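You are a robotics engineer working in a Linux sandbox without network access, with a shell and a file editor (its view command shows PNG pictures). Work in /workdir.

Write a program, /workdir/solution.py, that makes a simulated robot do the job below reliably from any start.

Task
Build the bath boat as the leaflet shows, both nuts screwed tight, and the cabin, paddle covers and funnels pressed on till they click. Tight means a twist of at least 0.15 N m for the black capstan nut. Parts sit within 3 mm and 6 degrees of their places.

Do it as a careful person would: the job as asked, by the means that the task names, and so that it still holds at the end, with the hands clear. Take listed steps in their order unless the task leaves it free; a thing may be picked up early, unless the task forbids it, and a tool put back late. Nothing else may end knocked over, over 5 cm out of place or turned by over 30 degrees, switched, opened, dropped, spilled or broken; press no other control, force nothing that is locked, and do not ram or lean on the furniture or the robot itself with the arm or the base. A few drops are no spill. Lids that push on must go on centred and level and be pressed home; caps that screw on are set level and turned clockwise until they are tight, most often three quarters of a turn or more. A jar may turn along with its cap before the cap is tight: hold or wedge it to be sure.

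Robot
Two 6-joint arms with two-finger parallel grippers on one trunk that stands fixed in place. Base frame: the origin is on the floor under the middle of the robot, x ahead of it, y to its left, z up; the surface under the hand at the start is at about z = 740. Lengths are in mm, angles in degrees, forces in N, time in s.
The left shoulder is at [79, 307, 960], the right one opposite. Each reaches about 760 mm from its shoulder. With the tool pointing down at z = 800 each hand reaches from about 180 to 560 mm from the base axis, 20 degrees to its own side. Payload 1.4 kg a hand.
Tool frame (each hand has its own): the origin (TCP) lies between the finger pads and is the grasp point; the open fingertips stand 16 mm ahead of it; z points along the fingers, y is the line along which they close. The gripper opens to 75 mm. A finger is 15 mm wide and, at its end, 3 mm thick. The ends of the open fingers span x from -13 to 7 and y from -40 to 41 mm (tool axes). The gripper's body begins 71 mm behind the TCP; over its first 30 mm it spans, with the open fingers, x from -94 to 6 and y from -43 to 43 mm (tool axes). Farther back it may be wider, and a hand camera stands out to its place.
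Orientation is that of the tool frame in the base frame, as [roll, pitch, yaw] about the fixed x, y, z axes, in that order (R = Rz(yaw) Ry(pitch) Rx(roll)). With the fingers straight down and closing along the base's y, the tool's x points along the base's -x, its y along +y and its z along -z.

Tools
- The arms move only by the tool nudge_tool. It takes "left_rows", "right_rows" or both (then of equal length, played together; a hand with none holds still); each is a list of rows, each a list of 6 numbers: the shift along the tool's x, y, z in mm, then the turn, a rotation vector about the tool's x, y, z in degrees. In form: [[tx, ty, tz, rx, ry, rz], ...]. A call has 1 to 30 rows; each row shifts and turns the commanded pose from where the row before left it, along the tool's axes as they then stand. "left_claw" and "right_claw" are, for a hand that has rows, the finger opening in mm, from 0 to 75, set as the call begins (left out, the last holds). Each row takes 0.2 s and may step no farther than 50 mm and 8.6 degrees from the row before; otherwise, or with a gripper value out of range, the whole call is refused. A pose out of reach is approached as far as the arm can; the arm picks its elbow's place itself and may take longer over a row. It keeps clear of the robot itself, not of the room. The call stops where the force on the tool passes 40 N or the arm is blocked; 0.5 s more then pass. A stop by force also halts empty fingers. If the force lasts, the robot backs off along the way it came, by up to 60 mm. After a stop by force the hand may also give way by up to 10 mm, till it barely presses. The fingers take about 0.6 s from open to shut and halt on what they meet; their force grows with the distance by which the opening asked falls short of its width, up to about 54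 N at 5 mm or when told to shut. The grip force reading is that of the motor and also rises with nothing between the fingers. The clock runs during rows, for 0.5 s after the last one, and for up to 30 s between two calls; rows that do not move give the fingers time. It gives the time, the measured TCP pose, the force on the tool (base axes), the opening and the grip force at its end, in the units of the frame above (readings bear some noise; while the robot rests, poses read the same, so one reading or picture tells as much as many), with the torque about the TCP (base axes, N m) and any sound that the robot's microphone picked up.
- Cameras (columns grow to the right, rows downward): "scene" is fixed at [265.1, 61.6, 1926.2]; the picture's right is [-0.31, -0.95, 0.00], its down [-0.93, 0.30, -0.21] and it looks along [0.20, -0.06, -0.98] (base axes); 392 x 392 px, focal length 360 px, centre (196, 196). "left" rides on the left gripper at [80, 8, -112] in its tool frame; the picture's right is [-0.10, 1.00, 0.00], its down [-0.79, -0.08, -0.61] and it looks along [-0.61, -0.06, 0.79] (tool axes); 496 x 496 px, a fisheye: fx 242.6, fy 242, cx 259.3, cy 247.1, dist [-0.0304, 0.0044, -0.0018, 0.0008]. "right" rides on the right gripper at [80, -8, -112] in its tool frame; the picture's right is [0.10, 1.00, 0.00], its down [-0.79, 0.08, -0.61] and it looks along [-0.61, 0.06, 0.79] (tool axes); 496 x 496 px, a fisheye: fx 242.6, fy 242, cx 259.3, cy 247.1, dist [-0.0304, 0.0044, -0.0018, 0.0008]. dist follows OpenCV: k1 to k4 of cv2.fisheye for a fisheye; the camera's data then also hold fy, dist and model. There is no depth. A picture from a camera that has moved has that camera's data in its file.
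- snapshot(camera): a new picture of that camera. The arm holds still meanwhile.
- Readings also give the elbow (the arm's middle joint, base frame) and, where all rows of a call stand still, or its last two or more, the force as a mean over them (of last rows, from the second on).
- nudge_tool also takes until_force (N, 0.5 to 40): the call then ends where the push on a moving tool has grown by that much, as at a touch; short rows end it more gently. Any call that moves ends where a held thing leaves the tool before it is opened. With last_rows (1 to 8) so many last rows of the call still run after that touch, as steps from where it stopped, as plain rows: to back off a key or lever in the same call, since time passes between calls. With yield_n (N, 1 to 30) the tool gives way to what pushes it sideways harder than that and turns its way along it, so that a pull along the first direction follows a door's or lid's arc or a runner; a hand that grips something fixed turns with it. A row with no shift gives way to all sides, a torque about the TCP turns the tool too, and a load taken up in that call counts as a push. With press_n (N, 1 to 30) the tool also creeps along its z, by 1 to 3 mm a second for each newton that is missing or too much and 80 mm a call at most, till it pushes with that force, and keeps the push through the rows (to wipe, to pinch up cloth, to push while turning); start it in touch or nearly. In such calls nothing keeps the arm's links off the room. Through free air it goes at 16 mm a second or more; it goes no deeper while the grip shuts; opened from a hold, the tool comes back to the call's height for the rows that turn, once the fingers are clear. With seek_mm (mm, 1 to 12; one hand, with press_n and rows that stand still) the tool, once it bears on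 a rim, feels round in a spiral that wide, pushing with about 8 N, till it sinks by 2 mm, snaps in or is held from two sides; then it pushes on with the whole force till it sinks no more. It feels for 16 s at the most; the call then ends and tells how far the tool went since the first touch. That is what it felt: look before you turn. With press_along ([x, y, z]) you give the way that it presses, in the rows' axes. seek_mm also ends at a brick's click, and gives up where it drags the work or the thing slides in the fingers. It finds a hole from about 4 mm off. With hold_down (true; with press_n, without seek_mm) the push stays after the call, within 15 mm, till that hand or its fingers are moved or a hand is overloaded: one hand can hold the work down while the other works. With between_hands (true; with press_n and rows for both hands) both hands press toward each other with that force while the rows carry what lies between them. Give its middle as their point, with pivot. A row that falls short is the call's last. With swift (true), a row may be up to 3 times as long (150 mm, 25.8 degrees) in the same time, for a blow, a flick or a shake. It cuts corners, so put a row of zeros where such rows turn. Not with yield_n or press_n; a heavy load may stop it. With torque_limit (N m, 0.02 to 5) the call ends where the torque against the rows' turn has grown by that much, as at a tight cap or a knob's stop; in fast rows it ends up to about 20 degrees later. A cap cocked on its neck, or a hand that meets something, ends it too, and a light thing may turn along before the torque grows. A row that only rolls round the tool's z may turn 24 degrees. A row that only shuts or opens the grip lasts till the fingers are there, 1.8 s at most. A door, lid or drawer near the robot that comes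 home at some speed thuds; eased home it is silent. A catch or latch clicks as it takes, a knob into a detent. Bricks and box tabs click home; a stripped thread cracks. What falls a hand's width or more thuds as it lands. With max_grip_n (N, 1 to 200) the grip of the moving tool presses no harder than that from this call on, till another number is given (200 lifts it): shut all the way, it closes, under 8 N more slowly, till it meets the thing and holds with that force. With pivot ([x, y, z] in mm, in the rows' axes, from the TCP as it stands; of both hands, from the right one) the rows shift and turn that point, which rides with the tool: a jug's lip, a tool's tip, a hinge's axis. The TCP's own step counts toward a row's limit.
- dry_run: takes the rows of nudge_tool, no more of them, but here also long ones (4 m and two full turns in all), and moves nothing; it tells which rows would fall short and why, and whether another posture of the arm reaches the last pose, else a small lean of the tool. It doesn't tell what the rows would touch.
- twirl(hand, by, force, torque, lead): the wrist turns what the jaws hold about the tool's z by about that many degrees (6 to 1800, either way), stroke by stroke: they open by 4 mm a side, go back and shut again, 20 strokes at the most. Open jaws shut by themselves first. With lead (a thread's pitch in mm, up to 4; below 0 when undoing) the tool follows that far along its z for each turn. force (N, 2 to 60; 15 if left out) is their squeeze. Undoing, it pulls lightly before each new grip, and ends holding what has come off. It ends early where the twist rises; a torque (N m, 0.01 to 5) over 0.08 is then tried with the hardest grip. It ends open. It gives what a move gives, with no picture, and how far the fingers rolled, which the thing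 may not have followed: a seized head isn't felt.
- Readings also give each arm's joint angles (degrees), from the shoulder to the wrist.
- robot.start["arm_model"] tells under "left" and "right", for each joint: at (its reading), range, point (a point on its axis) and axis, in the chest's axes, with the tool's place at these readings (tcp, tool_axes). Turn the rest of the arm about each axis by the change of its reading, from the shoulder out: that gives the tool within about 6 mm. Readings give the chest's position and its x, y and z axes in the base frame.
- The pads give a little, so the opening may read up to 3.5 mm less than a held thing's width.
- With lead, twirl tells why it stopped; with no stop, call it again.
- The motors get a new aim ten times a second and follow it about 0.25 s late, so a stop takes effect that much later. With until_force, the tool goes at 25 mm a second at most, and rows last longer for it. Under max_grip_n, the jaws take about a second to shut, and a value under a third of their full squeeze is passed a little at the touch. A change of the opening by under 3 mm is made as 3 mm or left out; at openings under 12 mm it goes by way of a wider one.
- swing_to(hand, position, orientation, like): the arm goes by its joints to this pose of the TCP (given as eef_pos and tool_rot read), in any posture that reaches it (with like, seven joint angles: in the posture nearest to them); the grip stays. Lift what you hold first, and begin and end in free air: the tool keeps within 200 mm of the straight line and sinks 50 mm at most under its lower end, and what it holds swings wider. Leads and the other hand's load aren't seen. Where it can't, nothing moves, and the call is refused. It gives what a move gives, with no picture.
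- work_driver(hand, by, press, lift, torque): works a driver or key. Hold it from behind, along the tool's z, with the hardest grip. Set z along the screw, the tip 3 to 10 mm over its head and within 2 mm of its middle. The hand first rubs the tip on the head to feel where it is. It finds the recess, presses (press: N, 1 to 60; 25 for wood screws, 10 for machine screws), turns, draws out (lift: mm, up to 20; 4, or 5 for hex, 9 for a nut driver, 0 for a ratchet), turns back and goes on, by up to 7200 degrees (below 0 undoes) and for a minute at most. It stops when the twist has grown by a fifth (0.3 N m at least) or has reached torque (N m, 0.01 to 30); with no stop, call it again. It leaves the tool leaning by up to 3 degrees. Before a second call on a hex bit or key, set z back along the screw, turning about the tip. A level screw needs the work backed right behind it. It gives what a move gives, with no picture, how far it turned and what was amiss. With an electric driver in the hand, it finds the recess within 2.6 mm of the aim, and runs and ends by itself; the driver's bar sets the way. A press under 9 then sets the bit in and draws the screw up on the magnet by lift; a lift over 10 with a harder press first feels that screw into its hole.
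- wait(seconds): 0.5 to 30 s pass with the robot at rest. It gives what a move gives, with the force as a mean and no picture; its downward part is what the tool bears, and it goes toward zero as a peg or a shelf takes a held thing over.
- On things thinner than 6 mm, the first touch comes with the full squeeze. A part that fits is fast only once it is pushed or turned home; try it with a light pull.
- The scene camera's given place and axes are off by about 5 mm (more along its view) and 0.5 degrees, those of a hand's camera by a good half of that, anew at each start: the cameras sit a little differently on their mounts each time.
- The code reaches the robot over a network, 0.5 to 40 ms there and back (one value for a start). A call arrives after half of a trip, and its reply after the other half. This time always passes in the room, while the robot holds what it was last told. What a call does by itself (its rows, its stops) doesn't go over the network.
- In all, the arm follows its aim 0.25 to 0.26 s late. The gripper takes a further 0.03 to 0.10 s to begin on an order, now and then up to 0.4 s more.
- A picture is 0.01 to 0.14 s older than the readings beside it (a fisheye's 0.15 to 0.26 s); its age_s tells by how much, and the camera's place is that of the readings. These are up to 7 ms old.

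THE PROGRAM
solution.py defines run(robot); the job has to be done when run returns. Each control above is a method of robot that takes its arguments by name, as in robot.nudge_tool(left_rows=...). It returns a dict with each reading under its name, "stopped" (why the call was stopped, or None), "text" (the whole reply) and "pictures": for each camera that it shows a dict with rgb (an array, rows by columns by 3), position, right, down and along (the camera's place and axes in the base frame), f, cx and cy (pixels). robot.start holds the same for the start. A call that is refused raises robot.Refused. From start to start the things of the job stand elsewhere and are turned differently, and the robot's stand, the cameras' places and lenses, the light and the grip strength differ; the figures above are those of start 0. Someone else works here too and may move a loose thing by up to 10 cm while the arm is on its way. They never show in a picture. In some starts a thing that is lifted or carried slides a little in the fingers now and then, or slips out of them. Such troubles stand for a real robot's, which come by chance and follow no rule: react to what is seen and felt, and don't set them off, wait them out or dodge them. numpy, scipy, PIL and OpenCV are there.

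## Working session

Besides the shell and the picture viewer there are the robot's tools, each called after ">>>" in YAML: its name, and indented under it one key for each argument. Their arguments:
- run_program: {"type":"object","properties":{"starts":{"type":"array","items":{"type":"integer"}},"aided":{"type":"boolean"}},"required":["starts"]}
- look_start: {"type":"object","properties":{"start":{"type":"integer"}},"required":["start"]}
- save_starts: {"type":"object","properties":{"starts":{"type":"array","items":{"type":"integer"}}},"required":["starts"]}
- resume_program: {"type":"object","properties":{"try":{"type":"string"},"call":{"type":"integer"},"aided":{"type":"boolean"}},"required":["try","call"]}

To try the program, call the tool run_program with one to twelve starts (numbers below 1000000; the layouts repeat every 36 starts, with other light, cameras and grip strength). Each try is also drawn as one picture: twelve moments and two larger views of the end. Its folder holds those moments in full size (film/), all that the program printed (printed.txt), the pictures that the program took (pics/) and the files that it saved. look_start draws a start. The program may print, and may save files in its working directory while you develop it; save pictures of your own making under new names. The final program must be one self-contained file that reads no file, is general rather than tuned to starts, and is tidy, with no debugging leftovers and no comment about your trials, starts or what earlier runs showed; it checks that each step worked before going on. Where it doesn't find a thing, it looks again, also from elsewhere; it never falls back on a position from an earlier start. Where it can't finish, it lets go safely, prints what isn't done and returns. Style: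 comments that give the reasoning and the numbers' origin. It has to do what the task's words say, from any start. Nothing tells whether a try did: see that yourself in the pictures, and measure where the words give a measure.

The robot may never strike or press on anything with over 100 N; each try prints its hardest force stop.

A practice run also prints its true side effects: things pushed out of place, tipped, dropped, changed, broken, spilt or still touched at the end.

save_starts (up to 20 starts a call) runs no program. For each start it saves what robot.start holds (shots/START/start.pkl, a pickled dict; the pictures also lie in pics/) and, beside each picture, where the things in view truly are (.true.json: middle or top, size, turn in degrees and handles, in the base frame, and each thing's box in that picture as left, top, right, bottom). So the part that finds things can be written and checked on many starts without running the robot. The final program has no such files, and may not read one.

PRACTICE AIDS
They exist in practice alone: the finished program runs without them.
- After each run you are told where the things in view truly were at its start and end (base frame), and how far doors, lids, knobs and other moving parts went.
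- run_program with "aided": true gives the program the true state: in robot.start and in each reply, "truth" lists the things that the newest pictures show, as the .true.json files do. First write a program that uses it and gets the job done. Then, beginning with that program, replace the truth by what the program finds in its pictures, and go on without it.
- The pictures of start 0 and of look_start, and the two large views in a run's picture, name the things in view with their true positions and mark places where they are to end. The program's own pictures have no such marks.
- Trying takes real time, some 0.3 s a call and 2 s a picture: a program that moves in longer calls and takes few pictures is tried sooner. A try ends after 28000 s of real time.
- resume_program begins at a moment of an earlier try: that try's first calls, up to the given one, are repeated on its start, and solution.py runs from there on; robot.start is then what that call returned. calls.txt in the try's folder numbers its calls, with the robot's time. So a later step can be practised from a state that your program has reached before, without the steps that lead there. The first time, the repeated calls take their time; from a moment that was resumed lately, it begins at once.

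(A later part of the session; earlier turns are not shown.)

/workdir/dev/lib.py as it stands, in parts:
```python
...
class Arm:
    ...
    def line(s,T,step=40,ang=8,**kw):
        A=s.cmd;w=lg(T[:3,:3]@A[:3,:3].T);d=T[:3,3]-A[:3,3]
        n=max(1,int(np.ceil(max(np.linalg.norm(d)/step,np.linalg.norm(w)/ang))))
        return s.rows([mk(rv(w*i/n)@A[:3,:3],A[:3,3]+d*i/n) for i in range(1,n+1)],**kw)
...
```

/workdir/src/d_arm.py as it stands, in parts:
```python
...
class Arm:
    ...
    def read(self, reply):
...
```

```bash
cd /workdir; cat > dev/pk2.py <<'E'
# scatter of pecks per part in the boat's frame: green = sank
import re,glob,sys,numpy as np,cv2
num=lambda l:[float(x) for x in re.findall(r'-?\d+\.\d*',l)]
D={};M={}
for f in sorted(sum([glob.glob(f'/workdir/runs/{p}*/log.txt') for p in sys.argv[1:]],[])):
    txt=open(f).read()
    for sec in txt.split('\n== ')[1:]:
        L=sec.split('\n');name=' '.join(L[0].split()[1:-2]);T=[l for l in L if 'TRUE' in l]
        if not T: continue
        name=name.replace('first ','').replace('second ','')
        a=np.radians(num(T[0])[-1]);R=np.array([[np.cos(a),np.sin(a)],[-np.sin(a),np.cos(a)]])
        for i,l in enumerate(L):
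            if l.startswith('   hover'): h=num(l)
            if l.startswith('   down'):
                d=num(l);k=np.clip(h[4]/max(h[4]-min(d[2],-2.5),.1),0,1);p=np.array(h[2:4])*(1-k)+k*np.array(d[:2])
                D.setdefault(name,[]).append((*(R@p),d[2]<-2.3))
            if l.startswith('   misfit'): m=num(l);M.setdefault(name,[]).append((*(R@m[:2]),m[2],*(R@m[3:5]),m[5]))
ims=[]
np.set_printoptions(precision=2,suppress=True)
for name,v in D.items():
    v=np.array(v);im=np.full((260,260,3),255,np.uint8)
    for k in range(-3,4): cv2.line(im,(130+40*k,0),(130+40*k,260),(200-80*(k==0),)*3);cv2.line(im,(0,130+40*k),(260,130+40*k),(200-80*(k==0),)*3)
    for x,y,s in v[np.argsort(v[:,2])]: cv2.circle(im,(int(130+40*x),int(130-40*y)),3+int(s),(0,170,0) if s else (0,0,255),-1)
    cv2.putText(im,name,(3,15),0,.55,(0,0,0));ims.append(im)
    print(f'{name:12s}{int(v[:,2].sum())}/{len(v)} hit',v[v[:,2]>0,:2].mean(0),'seated',np.median(M[name],0),np.median(np.abs(M[name]-np.median(M[name],0)),0)[:3])
while len(ims)%5: ims.append(ims[0]*0)
cv2.imwrite('/workdir/tmp/m.png',np.vstack([np.hstack(ims[i:i+5]) for i in range(0,len(ims),5)]))
E
python3 dev/pk2.py 028
```

```text
rudder      8/10 hit [0.17 0.18] seated [ 0.22  0.05  0.15 -0.08  0.15  0.35] [0.48 0.28 0.2 ]
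wheels      8/8 hit [-0.03 -0.36] seated [ 0.01 -0.17  0.1  -0.1   0.01 -0.05] [0.45 0.29 0.  ]
ballast bar 16/64 hit [-0.12 -0.13] seated [ 0.35 -0.01  0.05  0.11  0.03  0.1 ] [0.53 0.31 0.35]
deck        8/9 hit [-0.04  0.13] seated [-0.05  0.1   0.6  -0.01  0.05  0.05] [0.42 0.31 0.35]
nut         18/25 hit [-0.06 -0.17] seated [-0.11  0.09  0.15 -0.01 -0.42  0.  ] [0.33 0.2  1.55]
cabin       8/9 hit [ 0.   -0.19] seated [-0.01 -0.14  1.45 -0.09 -0.04 -0.1 ] [0.29 0.1  0.1 ]
green cover 8/11 hit [-0.23 -0.3 ] seated [-0.13 -0.23  1.25  0.47  0.03  0.1 ] [0.12 0.18 0.1 ]
roof        7/8 hit [0.14 0.17] seated [-0.1   0.14  0.5  -0.12 -0.04  0.2 ] [0.56 0.34 0.1 ]
funnel      15/21 hit [0.06 0.14] seated [ 0.09 -0.14  1.65 -0.06 -0.35  0.  ] [0.35 0.38 0.1 ]
wheelhouse  7/8 hit [-0.09  0.01] seated [-0.08 -0.26 -0.5  -0.21 -0.1   0.2 ] [0.26 0.41 0.2 ]
life ring   7/11 hit [-0.   -0.05] seated [-0.33 -0.03  1.2   0.17  0.31  0.  ] [0.37 0.35 0.1 ]
mast        7/8 hit [ 0.34 -0.32] seated [-0.22 -0.18  1.5  -0.19  0.12  0.  ] [0.46 0.11 0.1 ]
red cover   7/64 hit [-0.23  0.37] seated [ 0.04  0.11  1.35 -0.87 -0.04  0.  ] [0.35 0.14 0.05]
```

View /workdir/tmp/m.png

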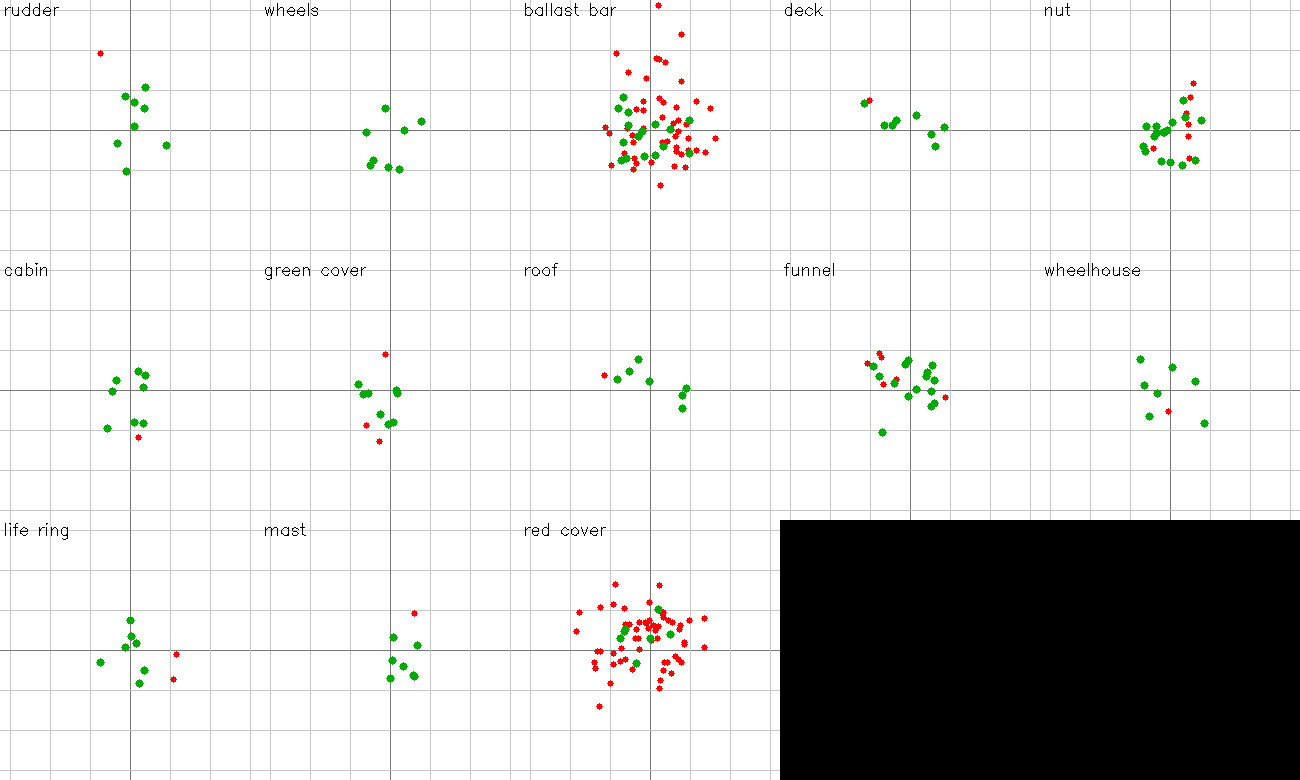

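```bash
cd /workdir; ls; ls src dev; wc -l src/*.py; ls runs | tail -20
```

```text
dev
looks.pkl
pics
runs
shots
solution.py
src
start0
tmp
dev:
__pycache__
an1.py
armfit.py
boot.py
build.py
cal1.py
cal2.py
cal3.py
cal4.py
cal5.py
cal6.py
cal7.py
cal8.py
cl.py
ds.py
ed.py
harness.py
jq.py
kin.py
last
lay.py
lens.py
lg
lib.py
lk.py
m2.py
m3.py
m4.py
measure.py
pk.py
pk2.py
shapes_param.py
show.py
spy.py
sub.py
t_a.py
t_acc.py
t_b.py
t_body.py
t_c.py
t_col.py
t_d.py
t_e.py
t_ed.py
t_f.py
t_find.py
t_g.py
t_h.py
t_i.py
t_j.py
t_k.py
t_l.py
t_m.py
t_mount.py
t_n.py
t_o.py
t_obs.py
t_p.py
t_q.py
t_r.py
t_s.py
t_sc.py
t_show.py
t_t.py
t_top.py
t_u.py
t_v.py
t_world.py
tail_body.py
tail_close.py
tail_id.py
tail_nut.py
tail_nut2.py
tail_steps.py
tail_survey.py
tools.py
vis.py

src:
__pycache__
a_geometry.py
b_parts.py
c_vision.py
d_arm.py
e_world.py
f_search.py
g_motion.py
h_plan.py
i_hands.py
j_job.py
   274 src/a_geometry.py
   210 src/b_parts.py
   268 src/c_vision.py
   266 src/d_arm.py
   180 src/e_world.py
   176 src/f_search.py
   171 src/g_motion.py
   250 src/h_plan.py
   317 src/i_hands.py
   268 src/j_job.py
  2380 total
025_start1
025_start2
025_start3
025_start5
025_start7
026_start0
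026_start1
026_start2
026_start3
026_start5
026_start7
027_start0
028_start1
028_start10
028_start2
028_start3
028_start4
028_start6
028_start7
028_start8
```

```bash
cd /workdir; cat src/i_hands.py
```

```text
from h_plan import *

# ------------------------------------------------------------------ handling

SQUEEZE = 30   # N: holds the heaviest part ten times over, and is harmless to hard plastic
PITCH = 1.25   # of the posts' M8 thread
TIGHT = 0.27   # N m: the 0.15 asked for, and more than the joints' friction can add to the reading


class Hands:
    """Takes, lays down and fits parts, aiming by the hand's own camera."""

    def __init__(self, world, table, boat):
        self.world, self.table, self.boat = world, table, boat
        self.watcher = None   # the idle arm, while its camera is on the work

    def use(self, arm, aim=None):
        """Only one arm works at a time; the other waits, raised, on its own side."""
        for other in sorted(self.world.arms, key=lambda other: other is not self.watcher):
            other.aimed = None
            if (other is not arm or other is self.watcher) and np.abs(other.q - other.parked).max() > 5:
                travel(other, self.table.relief(), other.pose_at(other.parked))
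        self.watcher = None
        if arm:
            arm.aimed = aim

    # ---- looking

    def see(self, arm, *things, unsettled=None):
        """Take a picture and fit these things in it, in this order. Returns the fits of those that were found."""
        world, found = self.world, {}
        picture = world.look(arm)
        for thing in things:
            if thing.holder is arm:
                world.jostle([thing], 0.2, 0.3)
                upsets = [world.sliding([thing], 3, 6), world.sliding([thing], 6, 25)]
            elif thing.holder:
                upsets = [world.sliding([thing], 3, 6)]
            elif thing is unsettled:
                upsets = [world.spread(thing, [4, 4, 6, 8, 8, 6])]
            elif thing not in self.boat:
                upsets = [world.sliding([thing], 8, 10), world.spread(thing, [5, 5, 5, 12, 12, 8])]
            else:
                upsets = [] if set(found) & set(self.boat) else [world.sliding(self.boat, 8, 4)]
            fit = world.observe(picture, thing, 0.56, upsets)
            if fit:
                found[thing] = fit
        return found

    def landmarks(self, base):
        """The big parts of the boat, and the base; the deck first, as it hides most of the hull."""
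        return sorted((thing for thing in self.boat if thing is base or thing.name in ('hull', 'deck', 'roof')),
                      key=lambda thing: thing.name != 'deck')

    def sees_boat(self, arm, base):
        """Look at the held part and the boat, with both cameras if they are there. Whether enough of the boat showed."""
        held = [arm.held] * bool(arm.held)
        fits = list(self.see(arm, *held, *self.landmarks(base)).items())
        if self.watcher:
            fits += self.see(self.watcher, *self.landmarks(base), *held).items()
        return sum(fit.length for thing, fit in fits if thing in self.boat) > 150

    def approach(self, arm, T, base, claw=None, poses=()):
        """Go to a pose over the boat, and make sure where the boat is. Given the poses to come, the other camera joins in."""
        world, relief = self.world, self.table.relief()
        travel(arm, relief, T, claw)
        world.jostle(self.boat, 2, 0.7)
        if poses:
            world.jostle([arm.held], 1.5, 1)
            path = vantage(world, relief, arm, base, poses)
            if path is not None:
                self.watcher = world.other(arm)
                self.watcher.follow(path, 75)
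        if not self.sees_boat(arm, base):
            self.landmarks(None)[0].lost = True
            raise Setback('the boat is not where it was')

    # ---- taking and laying down

    def close_in(self, arm, thing, tool, claw):
        """Come near a thing on the table, looking at it from two distances. tool gives the pose for a distance."""
        self.use(arm, tool(0))
        travel(arm, self.table.relief(), tool(BACK_OFF), claw)
        for back in (BACK_OFF, 18):
            arm.settle(tool(back), back / 5, turn_tolerance=3)
            self.world.jostle([thing], 1.5, 1.5)
            if not self.see(arm, thing):
                thing.lost = True
                raise Setback(f'the {thing.name} is not where it was')

    def pick(self, thing, hold):
        arm, world = hold.arm, self.world

        def tool(back):
            middle = apply(thing.T, hold.middle)
            return shift(*middle) @ turn(z=hold.skew) @ shift(*-middle) @ thing.T @ hold.pose @ shift(z=-back)
        self.close_in(arm, thing, tool, hold.opening)
        arm.settle(tool(0), 1.2, turn_tolerance=1.5, tries=3)
        T = inv(arm.pose()) @ thing.T
        arm.grip(0, max_grip_n=SQUEEZE)
        if not max(hold.width - 5, 1.5) < arm.opening < hold.width + 2 + abs(hold.skew) / 3:
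            world.jostle([thing], 4, 8)
            raise Setback(f'the fingers missed the {thing.name}')
        # The fingers centre the pinch between them and turn it square to themselves.
        middle = apply(T, hold.middle)
        closing = T[:3, :3] @ hold.pose[:3, 1]
        square = frame(rot(unit(np.cross(closing, [0, 1, 0])) * angle_between(closing, [0, 1, 0])))
        pinch = middle * [1, 0, 1]
        world.place(thing, shift(*pinch) @ square @ shift(*-middle) @ T, [1.5, 0.5, 1, 1, 1.5, 1.5], arm, pinch)
        arm.held, arm.pinch, arm.span, arm.planned = thing, pinch, arm.opening, hold
        arm.step_to(raised(arm.pose(), 35), learn=False, speed=0.2)
        self.see(arm, thing)

    def let_go(self, arm):
        """Book the held thing as standing where it is now."""
        thing, arm.held = arm.held, None
        self.world.place(thing, thing.pose(), LYING)

    def release(self, arm):
        """Open by 5 mm a side, which no part has anything in the way of, and back off along the fingers."""
        self.let_go(arm)
        arm.grip(arm.opening + 10)
        arm.step_to(arm.pose() @ shift(z=-BACK_OFF), learn=False, speed=0.25)
        arm.swing(arm.command)

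    def put_down(self, thing, T):
        arm = thing.holder
        self.use(arm, T @ inv(thing.T))
        travel(arm, self.table.relief(), raised(arm.aimed, 20))
        self.see(arm, thing)
        arm.settle(raised(T, 5) @ inv(thing.T), 2.5, turn_tolerance=2)
        arm.step_to(raised(T, -2.5) @ inv(thing.T), learn=False, speed=0.1)
        self.release(arm)
        self.world.place(thing, laid_flat(thing, thing.T, thing.rests), LYING)
        thing.lost = not self.see(arm, thing)

    def tow(self, thing):
        """Slide a thing along with 5 N on its top: the rubber fingertips grip it far better than the table does."""
        arm, touch, way = self.table.tow(thing)
        self.close_in(arm, thing, lambda back: thing.T @ touch @ shift(z=-back), 40)
        arm.grip(0)
        arm.settle(thing.T @ touch, 1.5, tries=2)
        arm.push(arm.command, 5)
        arm.sweep(shift(*way) @ arm.pose(), force=5)
        self.world.place(thing, shift(*way) @ thing.T, LYING)
        arm.step_to(raised(arm.pose(), 45), learn=False, speed=0.25)
        thing.lost = True

    # ---- fitting

    def insert(self, thing, slot, base, symmetry):
        """Slide a held part onto its place.

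        The parts have about 0.6 mm of play, and the arm lands as far off from stroke to stroke.
        So it tries with a light touch till the part sinks; rubbing or pressing would drag the boat.
        """
        arm, world = thing.holder, self.world

        def seat():
            return base.T @ slot.T @ symmetry

        def tool(height):
            return raised(seat(), height) @ inv(thing.T)

        def offset():   # under load, the arm bends and reads too low
            return thing.pose()[:3, 3] - seat()[:3, 3] + 0.4 * max(arm.force[2], 0) * UP

        def look():
            self.sees_boat(arm, base)
            if np.linalg.norm(twist_to(held, thing.T)[3:]) > 10:
                raise Setback(f'the {thing.name} has turned in the fingers')

        def slide_home():
            """Whether the part goes all the way, rather than tipping or slipping in the fingers."""
            for _ in range(5):
                if offset()[2] > slot.rest + 1.5 and arm.force[2] < 7:
                    arm.go_on(min(offset()[2] - slot.rest + 2, 14), 0)
                    print('   home', offset(), arm.force)   # dbg
            if arm.force[2] > 4:   # or the hand would spring down as it lets go
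                arm.swing(arm.q)
            world.jostle(self.boat, 1, 0.4)
            world.jostle([thing], 1, 2)
            self.sees_boat(arm, base)
            print('   there', offset(), twist_to(seat(), thing.pose())[3:], arm.force)   # dbg
            return (arm.clicks > clicks or offset()[2] - slot.rest < min(0.5 * (slot.depth - slot.rest), 6)
                    and np.linalg.norm(offset()[:2]) < 3 and np.linalg.norm(twist_to(seat(), thing.pose())[3:5]) < 5)
        self.use(arm, tool(0))
        held, clicks = thing.T, arm.clicks
        self.approach(arm, tool(slot.depth + 18), base, None,
                      [tool(slot.depth), tool(0), tool(slot.depth + 30), tool(0) @ shift(z=-BACK_OFF)])
        aims = np.mgrid[-3:3.1:0.25, -3:3.1:0.25].reshape(2, -1).T
        chance, lead = (1 + (aims ** 2).sum(1) / 0.6) ** -2.0, None   # of the part being truly centred when it seems to be there
        for attempt in range(30):
            aim = aims[np.argmax(chance)]
            new, way = arm.come_down(shift(*aim) @ tool(slot.depth + 3), lead)
            if np.linalg.norm(arm.force) > 9:
                raise Setback(f'something is in the way of the {thing.name}')
            if np.linalg.norm(arm.force) < 3.5:
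                lead = new if lead is None else lead + (new - lead) / min(attempt + 1, 3)
            look()
            print('   hover', aim, offset() - slot.depth * UP, twist_to(seat(), thing.pose())[3:], arm.force)   # dbg
            if offset()[2] > slot.depth - 2.3:
                if np.linalg.norm(offset()[:2] - aim) > 1.3 or offset()[2] > slot.depth + 10:
                    continue
                chance *= 1 - 0.6 * np.exp(-0.5 * ((aims - offset()[:2]) ** 2).sum(1) / 0.55 ** 2)
                arm.go_on(offset()[2] - slot.depth + 5.5, way)
                print('   down', offset() - slot.depth * UP, arm.force)   # dbg
            if offset()[2] < slot.depth - 2.3:
                if slide_home():
                    return
                arm.step_to(raised(arm.pose(), slot.depth + 8 - offset()[2]), learn=False, speed=0.15)
                look()
            world.jostle(self.boat, 0.3, 0.1)
        raise Setback(f'the {thing.name} does not go on')

    def screw(self, nut, slot, base):
        """Turn a nut down its post, stroke by stroke, till it is tight.

        The hand presses down meanwhile: unweighted, the boat would turn along at 0.06 N m.
        """
        world, seat = self.world, base.T @ slot.T
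        gap = np.clip(nut.T[2, 3] - seat[2, 3], 0, slot.rest)

        def tool(yaw, height=0.0):   # the fingertips reach to 6 mm from the nut's underside
            return frame(about(2, yaw) @ DOWN, apply(base.T @ slot.T, (0, 0, gap + 22 + height)))
        # The longest stroke that an arm has room for, with 20 degrees to spare; it spans whole ribs of the nut.
        costs = np.array([hold_costs(arm, self.table.relief(without=nut), tool(np.arange(0, 360, 5)), 36) for arm in world.arms])
        costs = np.array([np.max([np.roll(costs, k, axis=1) for k in range(9 * ribs + 5)], axis=0) + 12 / ribs for ribs in (1, 2, 3, 4)])
        if np.isinf(costs.min()):
            raise Setback(f'no hand stands upright over the {nut.name}')
        ribs, which, k = np.unravel_index(np.argmin(costs), costs.shape)
        arm, start, stroke = world.arms[which], 5 * k, 45 * (ribs + 1)
        print('   screw', arm.side, start, stroke, costs.min(), gap)   # dbg
        self.use(arm)
        self.approach(arm, tool(start, 25), base, 40)
        for _ in range(3600 // stroke):
            arm.settle(tool(start), 1.5, tries=3)
            arm.follow([arm.command] * 2 + [arm.q + arm.spring(arm.q, 10)], claw=0, max_grip_n=SQUEEZE)
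            if abs(arm.opening - 26) > 4:
                raise Setback(f'the fingers missed the {nut.name}')
            try:
                arm.sweep(frame(tool(start - stroke), arm.pose()[:3, 3] - PITCH * stroke / 360 * UP), -stroke, 10, torque_limit=0.15)
                tight = False
            except Setback:
                tight = self.tighten(arm)
            turned = wrap(start - heading(-arm.pose()[:, 0]) - 100) + 100
            print('   stroke', round(turned), arm.force, arm.torque, arm.opening, arm.pose()[:3, 3] - tool(0)[:3, 3])   # dbg
            gap = 0 if tight else max(gap - PITCH * turned / 360, 0)
            world.tie(nut, base, raised(base.T @ slot.T, gap), [0.2] * 6)
            if tight:
                arm.grip(40)
                arm.step_to(raised(arm.pose(), 45), learn=False, speed=0.25)
                world.jostle(self.boat, 3, 3)
                return arm
            arm.sweep(tool(start, 3), turned, claw=40)
            world.jostle(self.boat, 3, 2)
            self.sees_boat(arm, base)
        raise Setback(f'the {nut.name} does not get tight')

    def tighten(self, arm):
        """Wind on in small steps. The twist must show both in the reading and in how far the last joint trails."""
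        arm.follow([arm.command, arm.q + arm.spring(arm.q, 15)], claw=0, max_grip_n=200)
        T, start = arm.pose(), arm.q - arm.joints_for(arm.pose())
        for angle in range(3, 25, 3):
            q = start + arm.joints_for(twisted(T, np.r_[0, 0, 0, -angle * UP]))
            arm.follow([q + arm.spring(q, 15 + angle / 4)])
            twist = min(arm.torque[2], ((arm.command - arm.q - DEAD_BAND) * STIFFNESS)[5])
            print('   tighten', angle, round(twist, 2), arm.torque[2], arm.force)   # dbg
            if twist > TIGHT or angle >= 9 and twist < 0.08:
                break
        arm.swing(arm.q)
        return twist > TIGHT

    def press(self, thing, spot):
        """Press on a spot with shut fingertips, harder and harder, till it clicks. Returns whether it did."""
        relief, arms = self.table.relief(), self.world.arms
        T = np.array([self.table.touches(arm, apply(thing.T, spot), 30) for arm in arms])
        costs = np.array([hold_costs(arm, relief, raised(poses, 4), 0) for arm, poses in zip(arms, T)]) + 16 * (1 + T[..., 2, 2])
        if np.isinf(costs.min()):
            raise Setback(f'no hand gets at the {thing.name}')
        which, k = np.unravel_index(np.argmin(costs), costs.shape)
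        arm, offset = arms[which], T[which, k, :3, 3] - apply(thing.T, spot)

        def tool(height):
            return frame(T[which, k], apply(thing.T, spot) + offset + height * UP)
        self.use(arm, tool(0))
        self.approach(arm, tool(25), thing, 40)
        arm.grip(0)
        way = arm.come_down(tool(3))[1]
        self.sees_boat(arm, thing)
        if np.linalg.norm(twist_to(arm.pose(), tool(3))[:2]) > 1.5:
            way = arm.come_down(tool(3), arm.command - arm.q)[1]
        arm.go_on(8, way)
        touch, clicks = arm.command, arm.clicks
        for force in (10, 18, 25, 31, 35):
            arm.push(touch, force)
            print('   pushed', arm.side, force, apply(arm.pose(), (0, 0, 16)) - apply(thing.T, spot), arm.force)   # dbg
            if arm.clicks > clicks:
                break
        arm.push(touch, 0)
        arm.step_to(tool(45), learn=False, speed=0.25)
        arm.grip(50)
        return arm.clicks > clicks

    def regroup(self):
        """After a setback: note what didn't work, and get the hand clear."""
        for arm in self.world.arms:
            if arm.held and (arm.opening < 1.5 or 'left the tool' in str(arm.reply['stopped'])):
                arm.held.lost = True
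                self.let_go(arm)
            if arm.aimed is not None:
                arm.failed.append(arm.aimed)
            if arm.pose()[2, 3] < TABLE_Z + 160:
                arm.swing(arm.q)
                if not arm.held:
                    arm.grip(arm.opening + 12)
                arm.follow(np.clip(arm.joints_for(raised(arm.pose() @ shift(z=-15), 20)[None]), LOWEST, HIGHEST), speed=0.2)
```

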